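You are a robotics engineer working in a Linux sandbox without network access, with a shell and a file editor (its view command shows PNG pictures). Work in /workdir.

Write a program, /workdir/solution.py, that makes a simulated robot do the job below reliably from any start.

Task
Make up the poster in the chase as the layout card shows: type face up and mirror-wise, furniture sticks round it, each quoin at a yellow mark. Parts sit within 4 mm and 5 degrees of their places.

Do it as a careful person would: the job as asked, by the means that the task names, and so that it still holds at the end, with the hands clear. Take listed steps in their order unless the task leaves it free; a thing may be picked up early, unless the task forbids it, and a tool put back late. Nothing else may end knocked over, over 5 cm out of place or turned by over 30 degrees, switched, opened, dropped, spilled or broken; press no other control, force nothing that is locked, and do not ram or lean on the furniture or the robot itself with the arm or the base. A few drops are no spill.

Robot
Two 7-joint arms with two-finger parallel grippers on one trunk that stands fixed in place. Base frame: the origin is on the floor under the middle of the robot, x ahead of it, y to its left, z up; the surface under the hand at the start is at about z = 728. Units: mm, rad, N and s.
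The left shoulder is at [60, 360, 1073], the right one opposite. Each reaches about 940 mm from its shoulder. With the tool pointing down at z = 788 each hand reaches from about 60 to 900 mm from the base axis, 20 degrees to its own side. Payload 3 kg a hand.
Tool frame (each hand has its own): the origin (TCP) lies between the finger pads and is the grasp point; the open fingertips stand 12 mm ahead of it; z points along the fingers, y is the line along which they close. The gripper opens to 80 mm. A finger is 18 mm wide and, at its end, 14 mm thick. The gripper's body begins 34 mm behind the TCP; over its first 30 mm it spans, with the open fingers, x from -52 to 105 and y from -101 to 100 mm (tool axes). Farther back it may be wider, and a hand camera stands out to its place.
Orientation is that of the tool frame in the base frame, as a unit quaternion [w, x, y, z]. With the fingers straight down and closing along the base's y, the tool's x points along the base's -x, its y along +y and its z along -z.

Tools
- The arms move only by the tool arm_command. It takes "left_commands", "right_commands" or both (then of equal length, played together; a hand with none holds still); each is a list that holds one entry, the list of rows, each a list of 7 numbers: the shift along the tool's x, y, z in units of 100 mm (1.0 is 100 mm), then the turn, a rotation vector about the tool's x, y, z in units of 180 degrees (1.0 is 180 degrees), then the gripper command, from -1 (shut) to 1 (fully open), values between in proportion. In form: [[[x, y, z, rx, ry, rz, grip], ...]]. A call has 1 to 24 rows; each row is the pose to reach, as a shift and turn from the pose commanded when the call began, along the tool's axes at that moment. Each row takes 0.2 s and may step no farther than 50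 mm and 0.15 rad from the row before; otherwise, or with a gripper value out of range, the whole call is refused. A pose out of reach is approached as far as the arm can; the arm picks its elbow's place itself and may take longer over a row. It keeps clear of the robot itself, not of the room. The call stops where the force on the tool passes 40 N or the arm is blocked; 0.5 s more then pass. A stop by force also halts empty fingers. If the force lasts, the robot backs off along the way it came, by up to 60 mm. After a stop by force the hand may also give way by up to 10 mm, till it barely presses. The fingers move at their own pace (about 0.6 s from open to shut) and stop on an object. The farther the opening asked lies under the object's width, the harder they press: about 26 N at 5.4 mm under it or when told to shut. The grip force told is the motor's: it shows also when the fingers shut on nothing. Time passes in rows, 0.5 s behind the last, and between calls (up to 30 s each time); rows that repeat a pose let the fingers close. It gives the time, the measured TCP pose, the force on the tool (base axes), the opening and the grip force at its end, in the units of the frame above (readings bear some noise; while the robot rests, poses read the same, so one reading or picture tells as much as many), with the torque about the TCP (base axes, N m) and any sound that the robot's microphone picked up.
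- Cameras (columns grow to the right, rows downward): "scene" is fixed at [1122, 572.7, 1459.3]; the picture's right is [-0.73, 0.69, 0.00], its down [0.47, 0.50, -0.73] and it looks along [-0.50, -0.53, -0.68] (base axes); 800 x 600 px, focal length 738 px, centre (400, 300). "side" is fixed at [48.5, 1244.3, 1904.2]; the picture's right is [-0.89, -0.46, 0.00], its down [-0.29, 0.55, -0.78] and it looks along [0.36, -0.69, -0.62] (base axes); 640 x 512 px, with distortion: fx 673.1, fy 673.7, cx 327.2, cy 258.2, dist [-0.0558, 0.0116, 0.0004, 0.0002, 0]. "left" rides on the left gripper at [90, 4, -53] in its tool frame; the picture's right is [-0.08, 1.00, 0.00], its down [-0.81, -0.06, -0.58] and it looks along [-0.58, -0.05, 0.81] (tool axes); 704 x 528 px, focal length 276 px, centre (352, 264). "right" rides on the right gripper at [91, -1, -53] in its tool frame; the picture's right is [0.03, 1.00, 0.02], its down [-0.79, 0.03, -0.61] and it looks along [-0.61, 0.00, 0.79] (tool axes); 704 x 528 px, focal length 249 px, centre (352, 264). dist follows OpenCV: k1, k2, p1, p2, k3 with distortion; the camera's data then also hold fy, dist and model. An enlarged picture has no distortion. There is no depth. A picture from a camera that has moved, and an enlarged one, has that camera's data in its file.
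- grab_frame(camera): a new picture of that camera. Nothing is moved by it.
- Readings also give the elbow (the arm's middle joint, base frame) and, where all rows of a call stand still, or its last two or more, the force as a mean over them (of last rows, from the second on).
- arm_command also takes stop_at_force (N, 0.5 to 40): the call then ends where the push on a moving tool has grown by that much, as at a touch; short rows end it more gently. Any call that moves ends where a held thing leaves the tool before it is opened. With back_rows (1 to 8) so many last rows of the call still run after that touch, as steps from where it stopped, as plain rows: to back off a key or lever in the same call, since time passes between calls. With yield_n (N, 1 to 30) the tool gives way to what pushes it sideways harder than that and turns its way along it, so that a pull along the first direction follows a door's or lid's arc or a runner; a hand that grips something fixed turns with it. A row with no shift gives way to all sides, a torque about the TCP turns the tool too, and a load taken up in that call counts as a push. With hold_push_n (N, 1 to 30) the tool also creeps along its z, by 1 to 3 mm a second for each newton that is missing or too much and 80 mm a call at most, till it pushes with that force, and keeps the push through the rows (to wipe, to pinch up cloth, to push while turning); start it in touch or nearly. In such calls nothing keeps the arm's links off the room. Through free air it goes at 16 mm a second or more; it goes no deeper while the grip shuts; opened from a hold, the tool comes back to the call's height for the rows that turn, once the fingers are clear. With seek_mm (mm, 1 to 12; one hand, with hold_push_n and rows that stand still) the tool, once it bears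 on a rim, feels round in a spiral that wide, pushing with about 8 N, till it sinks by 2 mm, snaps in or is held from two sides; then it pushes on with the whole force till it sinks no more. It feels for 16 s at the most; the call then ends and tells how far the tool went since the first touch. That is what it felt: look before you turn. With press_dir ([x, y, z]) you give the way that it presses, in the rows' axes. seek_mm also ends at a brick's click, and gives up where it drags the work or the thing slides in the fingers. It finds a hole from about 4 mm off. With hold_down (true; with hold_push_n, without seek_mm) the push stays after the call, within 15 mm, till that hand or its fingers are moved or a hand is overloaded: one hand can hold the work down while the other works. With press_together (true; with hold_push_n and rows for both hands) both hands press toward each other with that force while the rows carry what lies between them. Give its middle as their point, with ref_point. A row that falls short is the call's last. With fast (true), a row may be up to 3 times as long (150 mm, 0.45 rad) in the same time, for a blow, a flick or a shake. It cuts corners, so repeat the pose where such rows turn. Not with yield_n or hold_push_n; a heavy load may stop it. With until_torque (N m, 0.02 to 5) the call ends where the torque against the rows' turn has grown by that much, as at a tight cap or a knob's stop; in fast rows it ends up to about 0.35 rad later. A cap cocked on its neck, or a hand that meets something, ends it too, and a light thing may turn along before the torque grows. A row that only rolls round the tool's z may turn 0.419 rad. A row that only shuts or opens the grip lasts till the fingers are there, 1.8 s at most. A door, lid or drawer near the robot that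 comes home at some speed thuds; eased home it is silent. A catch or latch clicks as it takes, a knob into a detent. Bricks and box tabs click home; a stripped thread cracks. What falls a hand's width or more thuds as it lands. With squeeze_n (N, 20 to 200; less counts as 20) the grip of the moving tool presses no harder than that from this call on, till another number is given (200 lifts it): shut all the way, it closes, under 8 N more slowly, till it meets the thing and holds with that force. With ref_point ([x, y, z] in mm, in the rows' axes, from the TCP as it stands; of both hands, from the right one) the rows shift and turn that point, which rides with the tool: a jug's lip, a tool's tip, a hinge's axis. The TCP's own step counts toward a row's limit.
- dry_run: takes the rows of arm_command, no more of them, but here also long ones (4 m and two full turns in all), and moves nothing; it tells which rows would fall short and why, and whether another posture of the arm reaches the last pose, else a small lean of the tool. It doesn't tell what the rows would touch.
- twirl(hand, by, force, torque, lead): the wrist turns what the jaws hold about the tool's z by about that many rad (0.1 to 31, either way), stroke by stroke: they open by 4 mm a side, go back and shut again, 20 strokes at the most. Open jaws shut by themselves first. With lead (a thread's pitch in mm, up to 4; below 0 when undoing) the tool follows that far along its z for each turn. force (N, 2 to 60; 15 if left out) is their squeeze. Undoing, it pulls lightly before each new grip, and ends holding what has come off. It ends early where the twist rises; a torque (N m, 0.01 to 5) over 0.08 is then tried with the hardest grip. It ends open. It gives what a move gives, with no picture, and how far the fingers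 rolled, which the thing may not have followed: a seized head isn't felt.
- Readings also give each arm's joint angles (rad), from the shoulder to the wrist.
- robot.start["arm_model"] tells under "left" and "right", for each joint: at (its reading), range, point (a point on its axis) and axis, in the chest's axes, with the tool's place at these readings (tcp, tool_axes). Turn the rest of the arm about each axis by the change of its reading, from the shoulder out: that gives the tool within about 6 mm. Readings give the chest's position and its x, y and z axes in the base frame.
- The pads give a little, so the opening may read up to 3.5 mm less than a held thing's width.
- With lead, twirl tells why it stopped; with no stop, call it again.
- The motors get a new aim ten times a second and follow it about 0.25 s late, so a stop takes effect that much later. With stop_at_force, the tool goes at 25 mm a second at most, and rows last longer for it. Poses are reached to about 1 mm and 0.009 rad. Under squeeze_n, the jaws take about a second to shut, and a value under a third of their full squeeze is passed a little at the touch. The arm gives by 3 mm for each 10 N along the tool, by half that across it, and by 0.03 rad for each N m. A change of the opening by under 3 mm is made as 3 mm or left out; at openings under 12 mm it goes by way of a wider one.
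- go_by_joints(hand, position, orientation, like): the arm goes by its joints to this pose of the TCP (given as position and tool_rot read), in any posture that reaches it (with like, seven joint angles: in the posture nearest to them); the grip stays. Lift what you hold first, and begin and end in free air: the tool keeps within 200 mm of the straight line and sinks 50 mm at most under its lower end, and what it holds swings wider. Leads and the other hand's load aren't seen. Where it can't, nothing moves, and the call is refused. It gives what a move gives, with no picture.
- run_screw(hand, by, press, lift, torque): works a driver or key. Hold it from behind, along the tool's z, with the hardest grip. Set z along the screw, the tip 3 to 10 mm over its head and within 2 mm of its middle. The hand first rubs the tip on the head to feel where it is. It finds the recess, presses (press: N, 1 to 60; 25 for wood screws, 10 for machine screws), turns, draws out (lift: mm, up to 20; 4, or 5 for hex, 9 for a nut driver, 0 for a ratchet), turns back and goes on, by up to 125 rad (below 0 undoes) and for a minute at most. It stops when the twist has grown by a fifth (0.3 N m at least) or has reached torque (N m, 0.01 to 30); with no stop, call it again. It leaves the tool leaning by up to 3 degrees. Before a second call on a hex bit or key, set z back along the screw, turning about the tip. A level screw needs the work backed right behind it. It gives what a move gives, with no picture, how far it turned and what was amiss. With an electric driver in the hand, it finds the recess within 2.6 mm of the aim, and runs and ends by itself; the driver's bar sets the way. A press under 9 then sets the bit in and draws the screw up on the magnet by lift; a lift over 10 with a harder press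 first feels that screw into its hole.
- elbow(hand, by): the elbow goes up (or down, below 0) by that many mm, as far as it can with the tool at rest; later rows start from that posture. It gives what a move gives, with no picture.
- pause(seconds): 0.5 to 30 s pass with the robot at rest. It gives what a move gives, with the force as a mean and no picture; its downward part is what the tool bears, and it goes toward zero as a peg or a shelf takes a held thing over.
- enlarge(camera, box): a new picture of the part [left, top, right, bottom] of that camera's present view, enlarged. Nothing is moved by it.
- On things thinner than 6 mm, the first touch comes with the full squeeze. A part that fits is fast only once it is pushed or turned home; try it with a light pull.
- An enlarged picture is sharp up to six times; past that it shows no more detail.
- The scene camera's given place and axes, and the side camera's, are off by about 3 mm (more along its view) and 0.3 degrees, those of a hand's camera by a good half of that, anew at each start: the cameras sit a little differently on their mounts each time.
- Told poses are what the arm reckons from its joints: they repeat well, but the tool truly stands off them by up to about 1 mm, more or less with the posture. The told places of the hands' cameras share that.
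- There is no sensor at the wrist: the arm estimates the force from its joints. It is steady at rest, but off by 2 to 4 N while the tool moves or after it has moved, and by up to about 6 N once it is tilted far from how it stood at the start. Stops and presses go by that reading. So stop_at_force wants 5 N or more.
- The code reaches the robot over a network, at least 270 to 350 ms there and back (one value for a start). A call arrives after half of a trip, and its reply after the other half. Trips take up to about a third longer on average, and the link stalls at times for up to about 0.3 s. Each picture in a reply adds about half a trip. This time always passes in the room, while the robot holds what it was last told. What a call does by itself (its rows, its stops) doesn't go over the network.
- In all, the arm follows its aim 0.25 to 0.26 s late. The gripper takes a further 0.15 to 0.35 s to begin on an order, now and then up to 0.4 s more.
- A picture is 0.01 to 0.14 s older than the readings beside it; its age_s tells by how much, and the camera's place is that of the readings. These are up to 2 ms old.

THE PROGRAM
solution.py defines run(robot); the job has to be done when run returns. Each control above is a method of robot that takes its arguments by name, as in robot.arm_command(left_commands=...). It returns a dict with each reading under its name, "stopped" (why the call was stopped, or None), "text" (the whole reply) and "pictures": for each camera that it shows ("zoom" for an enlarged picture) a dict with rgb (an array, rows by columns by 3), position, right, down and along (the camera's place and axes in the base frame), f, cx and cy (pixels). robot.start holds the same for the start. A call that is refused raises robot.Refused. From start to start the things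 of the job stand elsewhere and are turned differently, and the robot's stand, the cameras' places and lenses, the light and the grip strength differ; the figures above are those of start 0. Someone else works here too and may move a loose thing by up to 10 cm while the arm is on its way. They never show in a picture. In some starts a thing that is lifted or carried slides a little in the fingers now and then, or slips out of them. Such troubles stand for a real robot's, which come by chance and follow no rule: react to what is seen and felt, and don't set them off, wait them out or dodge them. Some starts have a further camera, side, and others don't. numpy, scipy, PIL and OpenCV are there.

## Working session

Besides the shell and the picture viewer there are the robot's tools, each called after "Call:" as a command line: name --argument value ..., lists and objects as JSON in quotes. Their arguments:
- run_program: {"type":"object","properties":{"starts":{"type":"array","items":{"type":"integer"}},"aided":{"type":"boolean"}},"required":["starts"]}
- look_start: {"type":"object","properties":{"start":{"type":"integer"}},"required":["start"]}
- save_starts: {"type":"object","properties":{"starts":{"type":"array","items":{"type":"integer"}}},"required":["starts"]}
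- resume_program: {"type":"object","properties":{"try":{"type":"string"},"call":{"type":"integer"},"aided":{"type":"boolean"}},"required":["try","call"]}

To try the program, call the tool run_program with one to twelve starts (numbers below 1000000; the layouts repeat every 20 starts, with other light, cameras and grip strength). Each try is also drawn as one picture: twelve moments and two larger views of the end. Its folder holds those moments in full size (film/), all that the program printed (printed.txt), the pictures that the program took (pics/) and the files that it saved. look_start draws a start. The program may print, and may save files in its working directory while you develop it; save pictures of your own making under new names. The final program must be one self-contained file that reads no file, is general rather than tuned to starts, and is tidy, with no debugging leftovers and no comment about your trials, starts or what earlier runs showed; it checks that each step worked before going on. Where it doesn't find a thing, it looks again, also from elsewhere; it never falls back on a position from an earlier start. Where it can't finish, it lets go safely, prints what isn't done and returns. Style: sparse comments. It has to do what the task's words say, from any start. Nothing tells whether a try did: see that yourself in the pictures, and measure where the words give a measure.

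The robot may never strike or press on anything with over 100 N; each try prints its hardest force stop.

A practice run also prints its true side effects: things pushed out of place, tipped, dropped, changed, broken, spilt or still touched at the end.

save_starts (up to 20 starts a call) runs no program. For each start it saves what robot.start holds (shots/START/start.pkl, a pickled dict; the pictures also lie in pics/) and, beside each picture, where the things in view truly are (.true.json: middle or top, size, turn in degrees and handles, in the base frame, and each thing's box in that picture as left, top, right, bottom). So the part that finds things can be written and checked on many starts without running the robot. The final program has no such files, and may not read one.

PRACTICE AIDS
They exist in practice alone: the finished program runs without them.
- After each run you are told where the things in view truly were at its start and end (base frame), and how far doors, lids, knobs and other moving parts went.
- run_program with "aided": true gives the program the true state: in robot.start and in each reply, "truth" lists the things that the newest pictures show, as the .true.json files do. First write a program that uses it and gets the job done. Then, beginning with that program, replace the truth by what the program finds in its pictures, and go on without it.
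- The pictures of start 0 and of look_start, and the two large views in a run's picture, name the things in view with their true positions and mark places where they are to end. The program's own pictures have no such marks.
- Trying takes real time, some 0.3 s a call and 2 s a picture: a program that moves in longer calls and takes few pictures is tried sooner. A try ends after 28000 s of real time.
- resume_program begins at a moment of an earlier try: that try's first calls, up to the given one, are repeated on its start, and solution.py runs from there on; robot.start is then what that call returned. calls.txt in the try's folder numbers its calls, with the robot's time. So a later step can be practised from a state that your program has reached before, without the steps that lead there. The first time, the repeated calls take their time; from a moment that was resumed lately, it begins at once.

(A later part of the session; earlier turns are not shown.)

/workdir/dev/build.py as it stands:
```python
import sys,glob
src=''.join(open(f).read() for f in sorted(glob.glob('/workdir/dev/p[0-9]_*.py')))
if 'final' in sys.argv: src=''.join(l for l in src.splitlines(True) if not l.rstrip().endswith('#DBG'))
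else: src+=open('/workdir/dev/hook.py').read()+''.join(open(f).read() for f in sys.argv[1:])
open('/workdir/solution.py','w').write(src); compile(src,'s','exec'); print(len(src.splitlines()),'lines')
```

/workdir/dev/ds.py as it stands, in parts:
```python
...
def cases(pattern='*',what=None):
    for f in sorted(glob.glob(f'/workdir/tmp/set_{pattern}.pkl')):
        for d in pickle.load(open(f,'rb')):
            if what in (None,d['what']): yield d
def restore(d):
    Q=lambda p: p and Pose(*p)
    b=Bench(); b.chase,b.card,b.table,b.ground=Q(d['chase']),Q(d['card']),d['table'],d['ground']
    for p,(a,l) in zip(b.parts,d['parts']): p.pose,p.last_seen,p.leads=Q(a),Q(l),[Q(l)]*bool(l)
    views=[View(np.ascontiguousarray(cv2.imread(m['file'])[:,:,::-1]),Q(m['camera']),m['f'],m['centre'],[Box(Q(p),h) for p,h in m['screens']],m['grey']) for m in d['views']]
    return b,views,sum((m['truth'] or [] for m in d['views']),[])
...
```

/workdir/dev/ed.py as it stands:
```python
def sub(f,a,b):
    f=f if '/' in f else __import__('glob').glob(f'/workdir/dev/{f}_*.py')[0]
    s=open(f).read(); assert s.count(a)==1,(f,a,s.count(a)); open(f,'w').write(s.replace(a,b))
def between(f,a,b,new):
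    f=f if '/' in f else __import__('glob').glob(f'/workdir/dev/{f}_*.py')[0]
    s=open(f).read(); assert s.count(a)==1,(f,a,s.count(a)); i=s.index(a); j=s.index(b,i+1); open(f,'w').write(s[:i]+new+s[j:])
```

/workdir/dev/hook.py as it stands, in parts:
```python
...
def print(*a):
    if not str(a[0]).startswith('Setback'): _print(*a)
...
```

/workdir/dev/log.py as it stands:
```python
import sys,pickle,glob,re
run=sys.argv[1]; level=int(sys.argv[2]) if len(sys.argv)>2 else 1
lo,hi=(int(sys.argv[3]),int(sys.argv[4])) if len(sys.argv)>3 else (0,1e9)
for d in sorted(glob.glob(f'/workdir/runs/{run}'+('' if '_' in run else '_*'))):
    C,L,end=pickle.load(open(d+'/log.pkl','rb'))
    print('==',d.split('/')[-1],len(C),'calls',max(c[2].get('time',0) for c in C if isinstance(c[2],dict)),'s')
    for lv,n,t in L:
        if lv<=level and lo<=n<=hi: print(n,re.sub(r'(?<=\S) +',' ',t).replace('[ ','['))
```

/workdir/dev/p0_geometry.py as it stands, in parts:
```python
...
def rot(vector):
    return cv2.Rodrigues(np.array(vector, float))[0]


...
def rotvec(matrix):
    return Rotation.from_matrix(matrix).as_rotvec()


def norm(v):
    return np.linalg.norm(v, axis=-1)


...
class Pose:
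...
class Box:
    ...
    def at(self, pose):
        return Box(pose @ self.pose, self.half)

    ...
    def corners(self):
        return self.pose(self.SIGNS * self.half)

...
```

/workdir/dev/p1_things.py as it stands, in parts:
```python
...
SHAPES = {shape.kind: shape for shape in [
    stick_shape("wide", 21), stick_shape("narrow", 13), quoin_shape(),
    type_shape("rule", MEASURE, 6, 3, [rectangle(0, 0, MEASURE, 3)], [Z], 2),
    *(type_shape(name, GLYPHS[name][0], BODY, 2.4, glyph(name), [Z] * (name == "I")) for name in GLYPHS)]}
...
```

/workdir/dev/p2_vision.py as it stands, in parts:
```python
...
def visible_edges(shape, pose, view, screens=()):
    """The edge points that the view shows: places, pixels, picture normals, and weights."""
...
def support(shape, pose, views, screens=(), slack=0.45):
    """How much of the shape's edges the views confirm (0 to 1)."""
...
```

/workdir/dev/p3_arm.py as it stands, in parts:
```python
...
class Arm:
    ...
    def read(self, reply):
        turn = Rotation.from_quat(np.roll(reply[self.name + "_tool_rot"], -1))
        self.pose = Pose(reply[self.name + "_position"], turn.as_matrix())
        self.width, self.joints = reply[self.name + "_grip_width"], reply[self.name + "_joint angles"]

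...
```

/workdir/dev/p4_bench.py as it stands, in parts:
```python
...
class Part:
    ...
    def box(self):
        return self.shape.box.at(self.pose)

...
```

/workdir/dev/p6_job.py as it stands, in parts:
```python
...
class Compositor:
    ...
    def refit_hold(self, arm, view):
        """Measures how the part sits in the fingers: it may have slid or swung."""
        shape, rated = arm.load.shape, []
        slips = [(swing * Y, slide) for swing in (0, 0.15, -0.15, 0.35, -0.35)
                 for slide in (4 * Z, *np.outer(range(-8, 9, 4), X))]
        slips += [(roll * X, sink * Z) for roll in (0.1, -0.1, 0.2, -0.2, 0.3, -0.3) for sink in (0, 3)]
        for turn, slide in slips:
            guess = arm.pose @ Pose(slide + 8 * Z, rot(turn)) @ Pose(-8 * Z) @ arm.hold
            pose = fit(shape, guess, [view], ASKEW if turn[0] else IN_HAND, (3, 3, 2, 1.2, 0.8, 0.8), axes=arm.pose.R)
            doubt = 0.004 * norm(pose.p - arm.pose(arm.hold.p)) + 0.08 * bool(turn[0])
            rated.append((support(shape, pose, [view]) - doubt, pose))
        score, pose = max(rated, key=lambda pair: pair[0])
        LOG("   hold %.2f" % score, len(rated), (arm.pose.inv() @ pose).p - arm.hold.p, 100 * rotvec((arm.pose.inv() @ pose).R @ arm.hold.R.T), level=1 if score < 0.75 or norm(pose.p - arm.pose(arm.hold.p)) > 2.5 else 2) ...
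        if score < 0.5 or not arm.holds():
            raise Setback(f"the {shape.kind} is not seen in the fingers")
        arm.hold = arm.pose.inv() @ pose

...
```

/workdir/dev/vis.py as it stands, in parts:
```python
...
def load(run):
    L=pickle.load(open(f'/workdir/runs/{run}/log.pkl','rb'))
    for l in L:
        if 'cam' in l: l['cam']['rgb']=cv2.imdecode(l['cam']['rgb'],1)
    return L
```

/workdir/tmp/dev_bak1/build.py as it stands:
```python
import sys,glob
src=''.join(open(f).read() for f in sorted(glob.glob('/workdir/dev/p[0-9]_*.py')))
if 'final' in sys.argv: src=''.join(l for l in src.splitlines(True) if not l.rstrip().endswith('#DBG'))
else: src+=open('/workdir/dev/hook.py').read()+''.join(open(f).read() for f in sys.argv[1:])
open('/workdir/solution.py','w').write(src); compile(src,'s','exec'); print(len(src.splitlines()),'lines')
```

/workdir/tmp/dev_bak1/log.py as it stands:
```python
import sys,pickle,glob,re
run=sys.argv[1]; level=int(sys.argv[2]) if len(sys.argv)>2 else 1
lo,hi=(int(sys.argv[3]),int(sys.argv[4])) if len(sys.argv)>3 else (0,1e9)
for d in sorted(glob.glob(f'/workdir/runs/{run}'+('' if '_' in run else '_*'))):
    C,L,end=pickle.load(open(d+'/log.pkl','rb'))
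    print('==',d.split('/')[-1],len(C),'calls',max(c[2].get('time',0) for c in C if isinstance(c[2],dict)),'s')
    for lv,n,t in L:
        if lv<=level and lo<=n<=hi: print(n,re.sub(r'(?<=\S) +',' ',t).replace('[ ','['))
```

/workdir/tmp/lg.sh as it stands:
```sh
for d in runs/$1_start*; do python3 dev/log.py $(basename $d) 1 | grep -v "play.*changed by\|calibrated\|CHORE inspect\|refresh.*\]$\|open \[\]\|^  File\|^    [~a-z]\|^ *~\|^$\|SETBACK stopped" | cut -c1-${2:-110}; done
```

View /workdir/tmp/a.png

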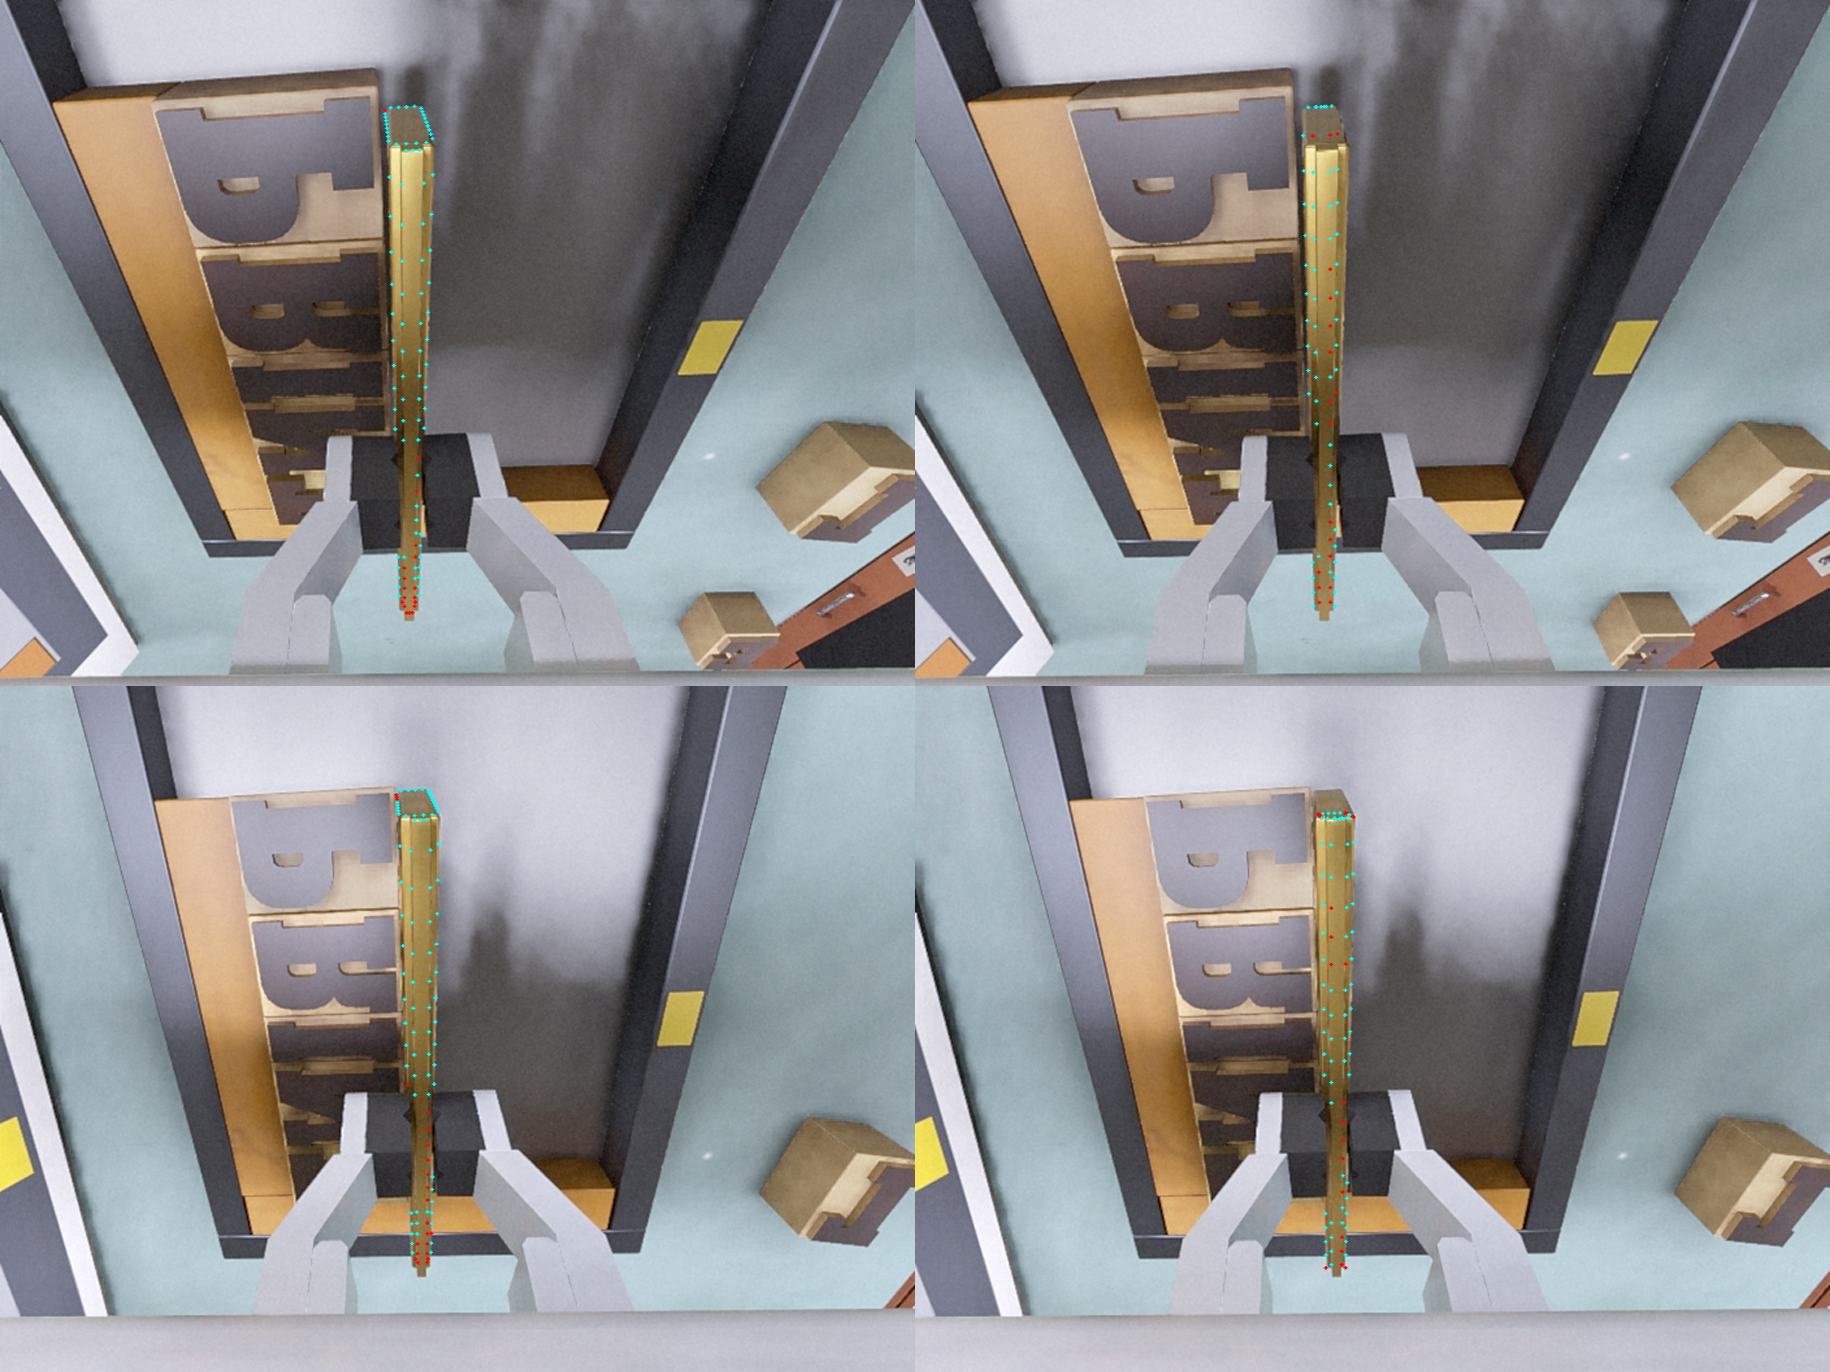

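```bash
cd /workdir && cat > tmp/ed1.py <<'E'
exec(open('dev/ed.py').read())
sub('p6','''        slips = [(swing * Y, slide) for swing in (0, 0.15, -0.15, 0.35, -0.35)
''','''        slips = [(swing * Y, slide) for swing in (0, 0.04, -0.04, 0.15, -0.15, 0.35, -0.35)
''')
between('p6','''            doubt = 0.004 * norm(pose.p - arm.pose(arm.hold.p))''','''        LOG("   hold %.2f"''','''            doubt = 0.004 * norm(pose.p - held.p) + 0.15 * norm(rotvec(pose.R @ held.R.T)) + 0.06 * bool(turn[0])
            rated.append((support(shape, pose, [view]) - doubt, visible_edges(shape, pose, view)[3].sum(), pose))
        # A pose that shows few edges is matched more easily, and counts for less.
        score, _, pose = max(rated, key=lambda entry: entry[0] * entry[1] ** 0.4)
''')
sub('p6','''        shape, rated = arm.load.shape, []
''','''        shape, held, rated = arm.load.shape, arm.pose @ arm.hold, []
''')
E
cp dev/p6_job.py tmp/p6_old.py; python3 tmp/ed1.py; (timeout 280 python3 dev/collect.py 016_start34:999 & timeout 280 python3 dev/collect.py 016_start32:400; wait); cat > tmp/e8.py <<'E'
exec(open('dev/ds.py').read())
if sys.argv[1]=='old': exec(open('tmp/p6_old.py').read())
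def LOG(*a,level=1): pass
import types
rng=np.random.default_rng(0); bad=0; N=0; t0=time.time()
for d in cases('*','hold'):
    if d['run']=='016_start15' and 202<d['n']<235: continue
    long=SHAPES[d['kind']].long
    if rng.random()>(1 if d['kind']=='rule' else .45 if long else .16): continue
    b,V,T=restore(d); tool=Pose(*d['tool']); h0=Pose(*d['hold']); res=[]
    for sl,sw in ((0*Z,0),(-3.5*Z,0),(rng.normal(0,3)*X-2*Z,rng.normal(0,.12))):
        arm=types.SimpleNamespace(load=Part(d['kind']),pose=tool,hold=Pose(sl+8*Z,rot(sw*Y))@Pose(-8*Z)@(res[0] if res else h0),holds=lambda:True)
        try: Compositor.refit_hold(None,arm,V[0])
        except Setback: print('unseen')
        res.append(arm.hold)
    df=lambda a,b: np.abs(SHAPES[d['kind']].box.at(a).corners()-SHAPES[d['kind']].box.at(b).corners()).max()
    e=[df(res[0],h0),df(res[1],res[0]),df(res[2],res[0])]; N+=1
    if e[0]>3.5 or max(e[1:])>2: bad+=1; print(d['run'],d['n'],d['kind'],np.round(e,1),res[0].p-h0.p,'%.2f'%rotvec(res[0].R@h0.R.T)[1],flush=True)
print(bad,N,time.time()-t0)
E
(timeout 290 python3 tmp/e8.py old > tmp/o1.txt 2>&1 & timeout 290 python3 tmp/e8.py new > tmp/o2.txt 2>&1; wait); cat tmp/o1.txt; echo; cat tmp/o2.txt
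```

```text
016_start32 end 59
010_start4 161 R [2.5 1.8 2.7] [ 1.03  0.06 -1.87] -0.03
010_start4 199 rule [5.  0.2 0.3] [ 4.71 -0.2   0.8 ] -0.02
010_start5 68 wide [3.6 0.1 0.1] [-0.26  0.04  2.98] -0.01
010_start6 338 narrow [0.5 1.9 2.6] [ 0.36 -0.11 -0.31] -0.00
010_start8 397 narrow [1.  0.6 3.1] [ 0.37 -0.4   0.83] -0.00
016_start15 202 rule [22.4  5.   2.5] [-0.92 -0.21  5.73] -0.24
016_start32 332 narrow [0.6 2.6 2.7] [ 0.16 -0.08  0.55] -0.00
7 43 23.22815489768982

010_start4 199 rule [5.  0.2 0.1] [ 4.71 -0.2   0.8 ] -0.02
010_start6 338 narrow [0.4 1.4 3.5] [ 0.1  -0.13 -0.13] -0.00
010_start8 397 narrow [2.6 1.  2.3] [-2.39 -0.38  0.89] 0.02
016_start15 202 rule [1.1 2.6 1.1] [-0.42 -0.1   0.33] 0.01
016_start32 332 narrow [0.5 2.1 0.3] [ 0.24 -0.08  0.34] -0.00
5 43 31.906274795532227
```

```bash
cd /workdir && python3 dev/build.py
```

```text
1717 lines
```

Call:
run_program --starts '[23,29,32,35,30,20,21,26]' --aided true

```text
start 23: the program ran to its end; ended at 785 s after 377 calls; force stops 0; side effects: none; picture: runs/017_start23/film.png
truly, at the start (base frame, mm): wide furniture stick middle [682.0, -274.0, 733.0], turned -79.0 degrees; wide furniture stick middle [633.0, -344.0, 733.0], turned -96.0 degrees; poster letter t middle [534.0, 92.0, 736.0], turned 92.0 degrees; poster letter n middle [406.0, 201.0, 736.0], turned 156.0 degrees; poster letter i middle [654.0, 179.0, 736.0], turned -111.0 degrees; poster letter r middle [513.0, 205.0, 736.0], turned -33.0 degrees; poster letter p middle [433.0, 11.0, 736.0], turned -16.0 degrees; star ornament middle [560.0, 294.0, 736.0], turned 108.0 degrees; poster letter e middle [518.0, 347.0, 736.0], turned -67.0 degrees; poster letter l middle [419.0, 310.0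, 736.0], turned 102.0 degrees; poster letter a middle [643.0, 104.0, 736.0], turned 52.0 degrees; poster letter s middle [424.0, -146.0, 736.0], turned -122.0 degrees; thick brass rule middle [591.0, -280.0, 736.0], turned -119.0 degrees; narrow furniture stick middle [748.0, -375.0, 733.0], turned -97.0 degrees; narrow furniture stick middle [461.0, -320.0, 733.0], turned -96.0 degrees; poster quoin middle [425.0, 113.0, 733.0], turned -33.0 degrees
truly, at the end (base frame, mm): wide furniture stick middle [629.0, -64.0, 739.0], turned -90.0 degrees; wide furniture stick middle [569.0, 17.0, 739.0], turned 0.0 degrees; poster letter t middle [598.0, -9.0, 742.0], turned -90.0 degrees; poster letter n middle [598.0, -40.0, 742.0], turned -90.0 degrees; poster letter i middle [597.0, -64.0, 742.0], turned -90.0 degrees; poster letter r middle [597.0, -88.0, 742.0], turned -90.0 degrees; poster letter p middle [597.0, -118.0, 742.0], turned -90.0 degrees; star ornament middle [550.0, -6.0, 742.0], turned -90.0 degrees; poster letter e middle [550.0, -31.0, 742.0], turned -90.0 degrees; poster letter l middle [549.0, -58.0, 742.0], turned -90.0 degrees; poster letter a middle [549.0, -87.0, 742.0], turned -90.0 degrees; poster letter s middle [549.0, -118.0, 742.0], turned -90.0 degrees; thick brass rule middle [573.0, -64.0, 742.0], turned -90.0 degrees; narrow furniture stick middle [567.0, -140.0, 739.0], turned 179.0 degrees; narrow furniture stick middle [522.0, -63.0, 739.0], turned -90.0 degrees; poster quoin middle [568.0, -155.0, 739.0], turned 179.0 degrees
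The forme is made up.

start 29: the program ran to its end; ended at 1115 s after 512 calls; force stops 0; side effects: none; picture: runs/017_start29/film.png
truly, at the start (base frame, mm): wide furniture stick middle [749.0, -246.0, 743.0], turned 76.0 degrees; wide furniture stick middle [590.0, -221.0, 743.0], turned 102.0 degrees; poster letter t middle [428.0, 267.0, 746.0], turned 170.0 degrees; poster letter n middle [432.0, 201.0, 746.0], turned -129.0 degrees; poster letter i middle [670.0, 329.0, 746.0], turned -144.0 degrees; poster letter r middle [601.0, 167.0, 746.0], turned 69.0 degrees; poster letter p middle [408.0, 431.0, 746.0], turned 136.0 degrees; star ornament middle [532.0, 152.0, 746.0], turned -179.0 degrees; poster letter e middle [737.0, 292.0, 746.0], turned -40.0 degrees; poster letter l middle [588.0, 312.0, 746.0], turned -30.0 degrees; poster letter a middle [438.0, -176.0, 746.0], turned 54.0 degrees; poster letter s middle [476.0, -256.0, 746.0], turned -107.0 degrees; thick brass rule middle [534.0, -244.0, 746.0], turned 105.0 degrees; narrow furniture stick middle [647.0, -272.0, 743.0], turned 85.0 degrees; narrow furniture stick middle [437.0, 26.0, 743.0], turned -60.0 degrees; poster quoin middle [524.0, 348.0, 743.0], turned -37.0 degrees
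truly, at the end (base frame, mm): wide furniture stick middle [666.0, 6.0, 749.0], turned 94.0 degrees; wide furniture stick middle [602.0, 83.0, 749.0], turned 4.0 degrees; poster letter t middle [631.0, 59.0, 752.0], turned -86.0 degrees; poster letter n middle [633.0, 28.0, 752.0], turned -86.0 degrees; poster letter i middle [634.0, 4.0, 752.0], turned 94.0 degrees; poster letter r middle [636.0, -19.0, 752.0], turned -86.0 degrees; poster letter p middle [638.0, -50.0, 752.0], turned -86.0 degrees; star ornament middle [583.0, 59.0, 752.0], turned -86.0 degrees; poster letter e middle [584.0, 33.0, 752.0], turned -86.0 degrees; poster letter l middle [586.0, 7.0, 752.0], turned -86.0 degrees; poster letter a middle [588.0, -23.0, 752.0], turned -86.0 degrees; poster letter s middle [590.0, -53.0, 752.0], turned -86.0 degrees; thick brass rule middle [610.0, 3.0, 752.0], turned -86.0 degrees; narrow furniture stick middle [610.0, -74.0, 749.0], turned 4.0 degrees; narrow furniture stick middle [559.0, 0.0, 749.0], turned -86.0 degrees; poster quoin middle [544.0, -2.0, 749.0], turned -87.0 degrees
The forme is made up.

start 32: the program ran to its end; ended at 816 s after 370 calls; force stops 0; side effects: none; picture: runs/017_start32/film.png
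truly, at the start (base frame, mm): wide furniture stick middle [771.0, -263.0, 744.0], turned -85.0 degrees; wide furniture stick middle [536.0, -292.0, 744.0], turned 101.0 degrees; poster letter t middle [463.0, 283.0, 748.0], turned 81.0 degrees; poster letter n middle [671.0, 320.0, 748.0], turned 7.0 degrees; poster letter i middle [460.0, -257.0, 748.0], turned -18.0 degrees; poster letter r middle [655.0, 205.0, 748.0], turned 175.0 degrees; poster letter p middle [581.0, 179.0, 748.0], turned -110.0 degrees; star ornament middle [441.0, -200.0, 748.0], turned 4.0 degrees; poster letter e middle [476.0, 197.0, 748.0], turned 3.0 degrees; poster letter l middle [491.0, 101.0, 748.0], turned -28.0 degrees; poster letter a middle [544.0, 341.0, 748.0], turned -86.0 degrees; poster letter s middle [652.0, 144.0, 748.0], turned 112.0 degrees; thick brass rule middle [639.0, -274.0, 748.0], turned -87.0 degrees; narrow furniture stick middle [678.0, -298.0, 744.0], turned 84.0 degrees; narrow furniture stick middle [571.0, -258.0, 744.0], turned -85.0 degrees; poster quoin middle [484.0, 1.0, 744.0], turned 90.0 degrees
truly, at the end (base frame, mm): wide furniture stick middle [684.0, -28.0, 750.0], turned -89.0 degrees; wide furniture stick middle [623.0, 51.0, 750.0], turned 1.0 degrees; poster letter t middle [651.0, 27.0, 754.0], turned -89.0 degrees; poster letter n middle [652.0, -4.0, 754.0], turned -89.0 degrees; poster letter i middle [652.0, -29.0, 754.0], turned -89.0 degrees; poster letter r middle [653.0, -52.0, 754.0], turned -89.0 degrees; poster letter p middle [654.0, -83.0, 754.0], turned -89.0 degrees; star ornament middle [603.0, 28.0, 754.0], turned -89.0 degrees; poster letter e middle [604.0, 2.0, 754.0], turned -89.0 degrees; poster letter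 l middle [604.0, -24.0, 754.0], turned -89.0 degrees; poster letter a middle [605.0, -54.0, 754.0], turned -89.0 degrees; poster letter s middle [606.0, -85.0, 754.0], turned -89.0 degrees; thick brass rule middle [628.0, -29.0, 754.0], turned 91.0 degrees; narrow furniture stick middle [625.0, -106.0, 750.0], turned 1.0 degrees; narrow furniture stick middle [577.0, -30.0, 750.0], turned 91.0 degrees; poster quoin middle [626.0, -121.0, 750.0], turned -178.0 degrees
The forme is made up.

start 35: the program ran to its end; ended at 845 s after 394 calls; force stops 0; side effects: none; picture: runs/017_start35/film.png
truly, at the start (base frame, mm): wide furniture stick middle [811.0, -91.0, 739.0], turned 123.0 degrees; wide furniture stick middle [558.0, -122.0, 739.0], turned 88.0 degrees; poster letter t middle [464.0, 310.0, 743.0], turned -162.0 degrees; poster letter n middle [643.0, 335.0, 743.0], turned 173.0 degrees; poster letter i middle [563.0, 309.0, 743.0], turned -84.0 degrees; poster letter r middle [506.0, 392.0, 743.0], turned 90.0 degrees; poster letter p middle [704.0, 508.0, 743.0], turned 152.0 degrees; star ornament middle [462.0, 476.0, 743.0], turned -101.0 degrees; poster letter e middle [404.0, 303.0, 743.0], turned -167.0 degrees; poster letter l middle [444.0, 173.0, 743.0], turned -178.0 degrees; poster letter a middle [400.0, 474.0, 743.0], turned 68.0 degrees; poster letter s middle [533.0, -246.0, 743.0], turned -54.0 degrees; thick brass rule middle [472.0, -100.0, 743.0], turned 74.0 degrees; narrow furniture stick middle [715.0, -130.0, 739.0], turned 96.0 degrees; narrow furniture stick middle [624.0, -129.0, 739.0], turned 110.0 degrees; poster quoin middle [416.0, 39.0, 740.0], turned 119.0 degrees
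truly, at the end (base frame, mm): wide furniture stick middle [677.0, 144.0, 745.0], turned -77.0 degrees; wide furniture stick middle [601.0, 209.0, 745.0], turned 13.0 degrees; poster letter t middle [634.0, 191.0, 749.0], turned -77.0 degrees; poster letter n middle [641.0, 161.0, 749.0], turned -77.0 degrees; poster letter i middle [646.0, 137.0, 749.0], turned -77.0 degrees; poster letter r middle [651.0, 114.0, 749.0], turned -77.0 degrees; poster letter p middle [658.0, 84.0, 749.0], turned -77.0 degrees; star ornament middle [587.0, 183.0, 749.0], turned -77.0 degrees; poster letter e middle [592.0, 158.0, 749.0], turned -77.0 degrees; poster letter l middle [598.0, 132.0, 749.0], turned -77.0 degrees; poster letter a middle [604.0, 103.0, 749.0], turned -77.0 degrees; poster letter s middle [611.0, 73.0, 749.0], turned -77.0 degrees; thick brass rule middle [623.0, 132.0, 749.0], turned 103.0 degrees; narrow furniture stick middle [636.0, 57.0, 745.0], turned -167.0 degrees; narrow furniture stick middle [572.0, 121.0, 745.0], turned -77.0 degrees; poster quoin middle [637.0, 41.0, 746.0], turned -168.0 degrees
The forme is made up.

start 30: the program ran to its end; ended at 836 s after 393 calls; force stops 0; side effects: none; picture: runs/017_start30/film.png
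truly, at the start (base frame, mm): wide furniture stick middle [734.0, -128.0, 742.0], turned -83.0 degrees; wide furniture stick middle [650.0, -173.0, 742.0], turned -113.0 degrees; poster letter t middle [554.0, -355.0, 746.0], turned 154.0 degrees; poster letter n middle [460.0, 255.0, 746.0], turned -116.0 degrees; poster letter i middle [717.0, 269.0, 746.0], turned 51.0 degrees; poster letter r middle [562.0, 319.0, 746.0], turned 61.0 degrees; poster letter p middle [589.0, 428.0, 746.0], turned -9.0 degrees; star ornament middle [552.0, 247.0, 746.0], turned 68.0 degrees; poster letter e middle [457.0, 315.0, 746.0], turned 2.0 degrees; poster letter l middle [648.0, 202.0, 746.0], turned 65.0 degrees; poster letter a middle [466.0, 459.0, 746.0], turned -11.0 degrees; poster letter s middle [444.0, 25.0, 746.0], turned -13.0 degrees; thick brass rule middle [595.0, -188.0, 746.0], turned -94.0 degrees; narrow furniture stick middle [542.0, -232.0, 742.0], turned -90.0 degrees; narrow furniture stick middle [425.0, -199.0, 742.0], turned -92.0 degrees; poster quoin middle [417.0, -66.0, 743.0], turned -157.0 degrees
truly, at the end (base frame, mm): wide furniture stick middle [654.0, 43.0, 748.0], turned 87.0 degrees; wide furniture stick middle [599.0, 126.0, 748.0], turned 177.0 degrees; poster letter t middle [626.0, 100.0, 752.0], turned -93.0 degrees; poster letter n middle [624.0, 69.0, 752.0], turned -93.0 degrees; poster letter i middle [623.0, 44.0, 752.0], turned -93.0 degrees; poster letter r middle [621.0, 21.0, 752.0], turned -93.0 degrees; poster letter p middle [620.0, -10.0, 752.0], turned -93.0 degrees; star ornament middle [578.0, 105.0, 752.0], turned -93.0 degrees; poster letter e middle [577.0, 79.0, 752.0], turned -93.0 degrees; poster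 letter l middle [575.0, 53.0, 752.0], turned -93.0 degrees; poster letter a middle [573.0, 24.0, 752.0], turned -93.0 degrees; poster letter s middle [572.0, -7.0, 752.0], turned -93.0 degrees; thick brass rule middle [599.0, 46.0, 752.0], turned -93.0 degrees; narrow furniture stick middle [590.0, -30.0, 748.0], turned 177.0 degrees; narrow furniture stick middle [547.0, 49.0, 748.0], turned -93.0 degrees; poster quoin middle [532.0, 50.0, 749.0], turned 86.0 degrees
The forme is made up.

start 20: the program ran to its end; ended at 774 s after 369 calls; force stops 0; side effects: none; picture: runs/017_start20/film.png
truly, at the start (base frame, mm): wide furniture stick middle [829.0, -285.0, 733.0], turned -96.0 degrees; wide furniture stick middle [682.0, -183.0, 733.0], turned -89.0 degrees; poster letter t middle [615.0, 318.0, 737.0], turned -101.0 degrees; poster letter n middle [615.0, 209.0, 737.0], turned -94.0 degrees; poster letter i middle [502.0, -62.0, 737.0], turned 21.0 degrees; poster letter r middle [556.0, 260.0, 737.0], turned -157.0 degrees; poster letter p middle [539.0, 318.0, 737.0], turned -78.0 degrees; star ornament middle [530.0, 396.0, 737.0], turned 92.0 degrees; poster letter e middle [611.0, 382.0, 737.0], turned 76.0 degrees; poster letter l middle [700.0, 202.0, 737.0], turned -54.0 degrees; poster letter a middle [718.0, 279.0, 737.0], turned 94.0 degrees; poster letter s middle [496.0, 217.0, 737.0], turned 13.0 degrees; thick brass rule middle [632.0, -180.0, 737.0], turned 100.0 degrees; narrow furniture stick middle [669.0, -313.0, 733.0], turned -152.0 degrees; narrow furniture stick middle [574.0, -202.0, 733.0], turned -86.0 degrees; poster quoin middle [714.0, 400.0, 734.0], turned -10.0 degrees
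truly, at the end (base frame, mm): wide furniture stick middle [722.0, 48.0, 739.0], turned -86.0 degrees; wide furniture stick middle [658.0, 124.0, 739.0], turned 4.0 degrees; poster letter t middle [687.0, 101.0, 743.0], turned -86.0 degrees; poster letter n middle [689.0, 70.0, 743.0], turned -86.0 degrees; poster letter i middle [691.0, 46.0, 743.0], turned -86.0 degrees; poster letter r middle [692.0, 22.0, 743.0], turned -86.0 degrees; poster letter p middle [694.0, -8.0, 743.0], turned -86.0 degrees; star ornament middle [639.0, 100.0, 743.0], turned -86.0 degrees; poster letter e middle [641.0, 75.0, 743.0], turned -86.0 degrees; poster letter l middle [643.0, 48.0, 743.0], turned -86.0 degrees; poster letter a middle [644.0, 19.0, 743.0], turned -86.0 degrees; poster letter s middle [647.0, -12.0, 743.0], turned -86.0 degrees; thick brass rule middle [667.0, 44.0, 743.0], turned -86.0 degrees; narrow furniture stick middle [667.0, -32.0, 739.0], turned -176.0 degrees; narrow furniture stick middle [615.0, 41.0, 739.0], turned -86.0 degrees; poster quoin middle [668.0, -46.0, 740.0], turned -176.0 degrees
The forme is made up.

start 21: the program ran to its end; ended at 870 s after 405 calls; force stops 0; side effects: none; picture: runs/017_start21/film.png
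truly, at the start (base frame, mm): wide furniture stick middle [678.0, -263.0, 738.0], turned 153.0 degrees; wide furniture stick middle [667.0, -180.0, 738.0], turned 159.0 degrees; poster letter t middle [516.0, 246.0, 742.0], turned 110.0 degrees; poster letter n middle [663.0, 184.0, 742.0], turned -152.0 degrees; poster letter i middle [676.0, 247.0, 742.0], turned 28.0 degrees; poster letter r middle [440.0, -164.0, 742.0], turned -110.0 degrees; poster letter p middle [427.0, 311.0, 742.0], turned 74.0 degrees; star ornament middle [627.0, 251.0, 742.0], turned 7.0 degrees; poster letter e middle [501.0, 175.0, 742.0], turned 69.0 degrees; poster letter l middle [425.0, 181.0, 742.0], turned 82.0 degrees; poster letter a middle [561.0, 167.0, 742.0], turned 3.0 degrees; poster letter s middle [500.0, 313.0, 742.0], turned -20.0 degrees; thick brass rule middle [576.0, -265.0, 742.0], turned -85.0 degrees; narrow furniture stick middle [521.0, -291.0, 738.0], turned -91.0 degrees; narrow furniture stick middle [473.0, -231.0, 738.0], turned -104.0 degrees; poster quoin middle [582.0, 359.0, 738.0], turned -12.0 degrees
truly, at the end (base frame, mm): wide furniture stick middle [578.0, 82.0, 744.0], turned 178.0 degrees; wide furniture stick middle [635.0, 0.0, 744.0], turned 88.0 degrees; poster letter t middle [606.0, 56.0, 748.0], turned -92.0 degrees; poster letter n middle [605.0, 25.0, 748.0], turned -92.0 degrees; poster letter i middle [604.0, 1.0, 748.0], turned 88.0 degrees; poster letter r middle [603.0, -23.0, 748.0], turned -92.0 degrees; poster letter p middle [601.0, -53.0, 748.0], turned -92.0 degrees; star ornament middle [558.0, 61.0, 748.0], turned -92.0 degrees; poster letter e middle [557.0, 35.0, 748.0], turned -92.0 degrees; poster letter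 l middle [556.0, 9.0, 748.0], turned -92.0 degrees; poster letter a middle [555.0, -21.0, 748.0], turned -92.0 degrees; poster letter s middle [553.0, -52.0, 748.0], turned -92.0 degrees; thick brass rule middle [580.0, 2.0, 748.0], turned 88.0 degrees; narrow furniture stick middle [528.0, 4.0, 744.0], turned 88.0 degrees; narrow furniture stick middle [572.0, -74.0, 744.0], turned 178.0 degrees; poster quoin middle [571.0, -89.0, 744.0], turned 178.0 degrees
The forme is made up.

start 26: the program ran to its end; ended at 823 s after 397 calls; force stops 0; side effects: none; picture: runs/017_start26/film.png
truly, at the start (base frame, mm): wide furniture stick middle [701.0, -196.0, 744.0], turned -80.0 degrees; wide furniture stick middle [591.0, -245.0, 744.0], turned -88.0 degrees; poster letter t middle [559.0, 223.0, 748.0], turned -60.0 degrees; poster letter n middle [541.0, 423.0, 748.0], turned 96.0 degrees; poster letter i middle [776.0, 260.0, 748.0], turned -94.0 degrees; poster letter r middle [850.0, 292.0, 748.0], turned -162.0 degrees; poster letter p middle [680.0, 324.0, 748.0], turned 87.0 degrees; star ornament middle [635.0, 427.0, 748.0], turned -146.0 degrees; poster letter e middle [630.0, 203.0, 748.0], turned 0.0 degrees; poster letter l middle [432.0, 197.0, 748.0], turned -13.0 degrees; poster letter a middle [690.0, 229.0, 748.0], turned -132.0 degrees; poster letter s middle [406.0, -218.0, 748.0], turned -34.0 degrees; thick brass rule middle [496.0, -179.0, 748.0], turned 92.0 degrees; narrow furniture stick middle [551.0, -193.0, 744.0], turned -98.0 degrees; narrow furniture stick middle [633.0, -168.0, 744.0], turned 101.0 degrees; poster quoin middle [387.0, -49.0, 745.0], turned -136.0 degrees
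truly, at the end (base frame, mm): wide furniture stick middle [651.0, 37.0, 750.0], turned -94.0 degrees; wide furniture stick middle [596.0, 121.0, 750.0], turned -4.0 degrees; poster letter t middle [623.0, 94.0, 754.0], turned -94.0 degrees; poster letter n middle [621.0, 63.0, 754.0], turned -94.0 degrees; poster letter i middle [619.0, 39.0, 754.0], turned 86.0 degrees; poster letter r middle [617.0, 15.0, 754.0], turned -94.0 degrees; poster letter p middle [615.0, -15.0, 754.0], turned -94.0 degrees; star ornament middle [575.0, 100.0, 754.0], turned -94.0 degrees; poster letter e middle [574.0, 74.0, 754.0], turned -94.0 degrees; poster letter l middle [572.0, 48.0, 754.0], turned -94.0 degrees; poster letter a middle [569.0, 19.0, 754.0], turned -94.0 degrees; poster letter s middle [567.0, -12.0, 754.0], turned -94.0 degrees; thick brass rule middle [595.0, 41.0, 754.0], turned -94.0 degrees; narrow furniture stick middle [543.0, 44.0, 750.0], turned -94.0 degrees; narrow furniture stick middle [585.0, -35.0, 750.0], turned 176.0 degrees; poster quoin middle [584.0, -50.0, 751.0], turned -4.0 degrees
The forme is made up.
```

```bash
cd /workdir && bash tmp/lg.sh 017 | head -200
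```

```text
== 017_start20 370 calls 773.4 s
== 017_start21 406 calls 869.2 s
63    refresh wide [0. 0.] -0.04 None
63 SETBACK the wide has moved
64 CHORE hunt ['wide'] 1
70    found 1 ('1.02', array([672.77, -280.22, 8.55]), array([0., 0., 1.]))
76 CHORE fill ['head stick'] 2
260    hold 0.91 54 [0.56 0.16 2.75] [-0.22 -1.04 -0.15]
314    play right the held thing left the tool; the commanded [0.15 0.23 0.25] [0. -0. 0.]
315 CHORE hunt ['narrow'] 1
321    found 1 ('0.96', array([472.84, -230.96, 8.34]), array([-0., 0., 1.]))
327 CHORE fill ['foot stick'] 2
337    hold 0.93 54 [-0.52 0.03 4.66] [-0.2 -0.52 -0.87]
== 017_start23 378 calls 784.6 s
340    refresh quoin [0.14 0.15] 0.10 None
340 SETBACK the quoin has moved
341 CHORE hunt ['quoin'] 1
347    found 1 ('0.94', array([419.4 , 57.42, 9.22]), array([0., -0., 1.]))
353 CHORE fill ['right quoin'] 2
== 017_start26 398 calls 822.6 s
69    play right the held thing left the tool; the commanded [0.25 -0.58 0.4 ] [0. 0.01 0. ]
70 CHORE hunt ['wide'] 1
76    found 1 ('0.99', array([619.08, 14.05, 15.32]), array([-0., 0., -1.]))
82 CHORE fill ['head stick'] 2
167    hold 0.88 54 [0.62 0.36 3.69] [0.14 3.32 0.23]
186    hold 0.91 54 [0.66 0.03 3.17] [0.02 -1.85 0.06]
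342 CHORE nudge ['foot stick', 'narrow'] 1
346    slide narrow [2.05 -0.15 0. ] press 0 short 0.4 [-0.03 -0.35 0. ]
== 017_start29 513 calls 1113.9 s
52    play right the held thing left the tool; the commanded [-3.89 -95.96 -0.37] [-0. 0.01 0.54]
53 CHORE hunt ['wide'] 1
59    found 1 ('0.95', array([594.67, -75.72, 25.41]), array([-0.14, 0.12, -0.98]))
65 CHORE fill ['left stick'] 2
111 SETBACK the part slipped
112 CHORE hunt ['T'] 1
119    found 1 ('0.86', array([574.65, 36.5 , 17.43]), array([-0., -0., -1.]))
125 CHORE fill ['sort T'] 2
133 CHORE lay_aside ['right'] 1
133    aside T [-0.96 0. -0.3 ] [460. 120. 751.41]
142    refresh T [0.24 0.54] 0.50 None
142 CHORE hunt ['T'] 1
150    found 1 ('0.82', array([453.77, 121.21, 15.43]), array([1., -0., 0.]))
150 CHORE fill ['sort T'] 3
158 CHORE lay_aside ['left'] 1
158    aside T [0.41 0. 0.91] [520. 240. 750.66]
167 CHORE fill ['sort T'] 4
193    play left the held thing left the tool; the commanded [-164.25 140.39 -0.58] [0. 0. -0.61]
194 CHORE hunt ['N'] 1
200    found 1 ('1.00', array([439.18, 192.38, 12.49]), array([-0., 0., 1.]))
206 CHORE fill ['sort N'] 2
346    hold 0.88 54 [0.17 -0.22 3.12] [-0.33 -0.56 0.04]
365    play right the held thing left the tool; the commanded [0.35 -0.44 -0.34] [-0. -0. 0.]
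366 CHORE hunt ['A'] 1
372    found 1 ('0.83', array([567.25, -54.41, 22.14]), array([-1., 0., 0.]))
378 CHORE fill ['sort A'] 2
386 CHORE lay_aside ['right'] 1
386    aside A [0.3 0. 0.96] [440. -120. 750.12]
395 CHORE fill ['sort A'] 3
== 017_start30 394 calls 835.4 s
64    slide wide [-43.11 -55.15 0. ] press 3.2 short -0.3 [0. -0. 0.]
68    refresh wide [0.33 0.37] 0.34 None
68 CHORE hunt ['wide'] 1
74    found 1 ('0.92', array([688.25, -182.67, 8.76]), array([-0., 0., -1.]))
80 CHORE fill ['head stick'] 2
326 SETBACK no room for the fingers at the narrow
333 CHORE fill ['right stick'] 2
342    hold 0.85 54 [-0.32 0.28 -2.55] [0.13 -2.05 -0.49]
== 017_start32 371 calls 815.7 s
226    hold 0.91 54 [0.36 -0.34 3.83] [-0.09 -0.66 0.17]
== 017_start35 395 calls 844.1 s
68 CHORE lay_aside ['right'] 1
68    aside wide [0. 0. 1.] [540. -120. 739.17]
78 CHORE fill ['head stick'] 2
100    slide wide [-0.31 1.38 0. ] press 0 short 0.9 [-0.34 -0.08 0. ]
```

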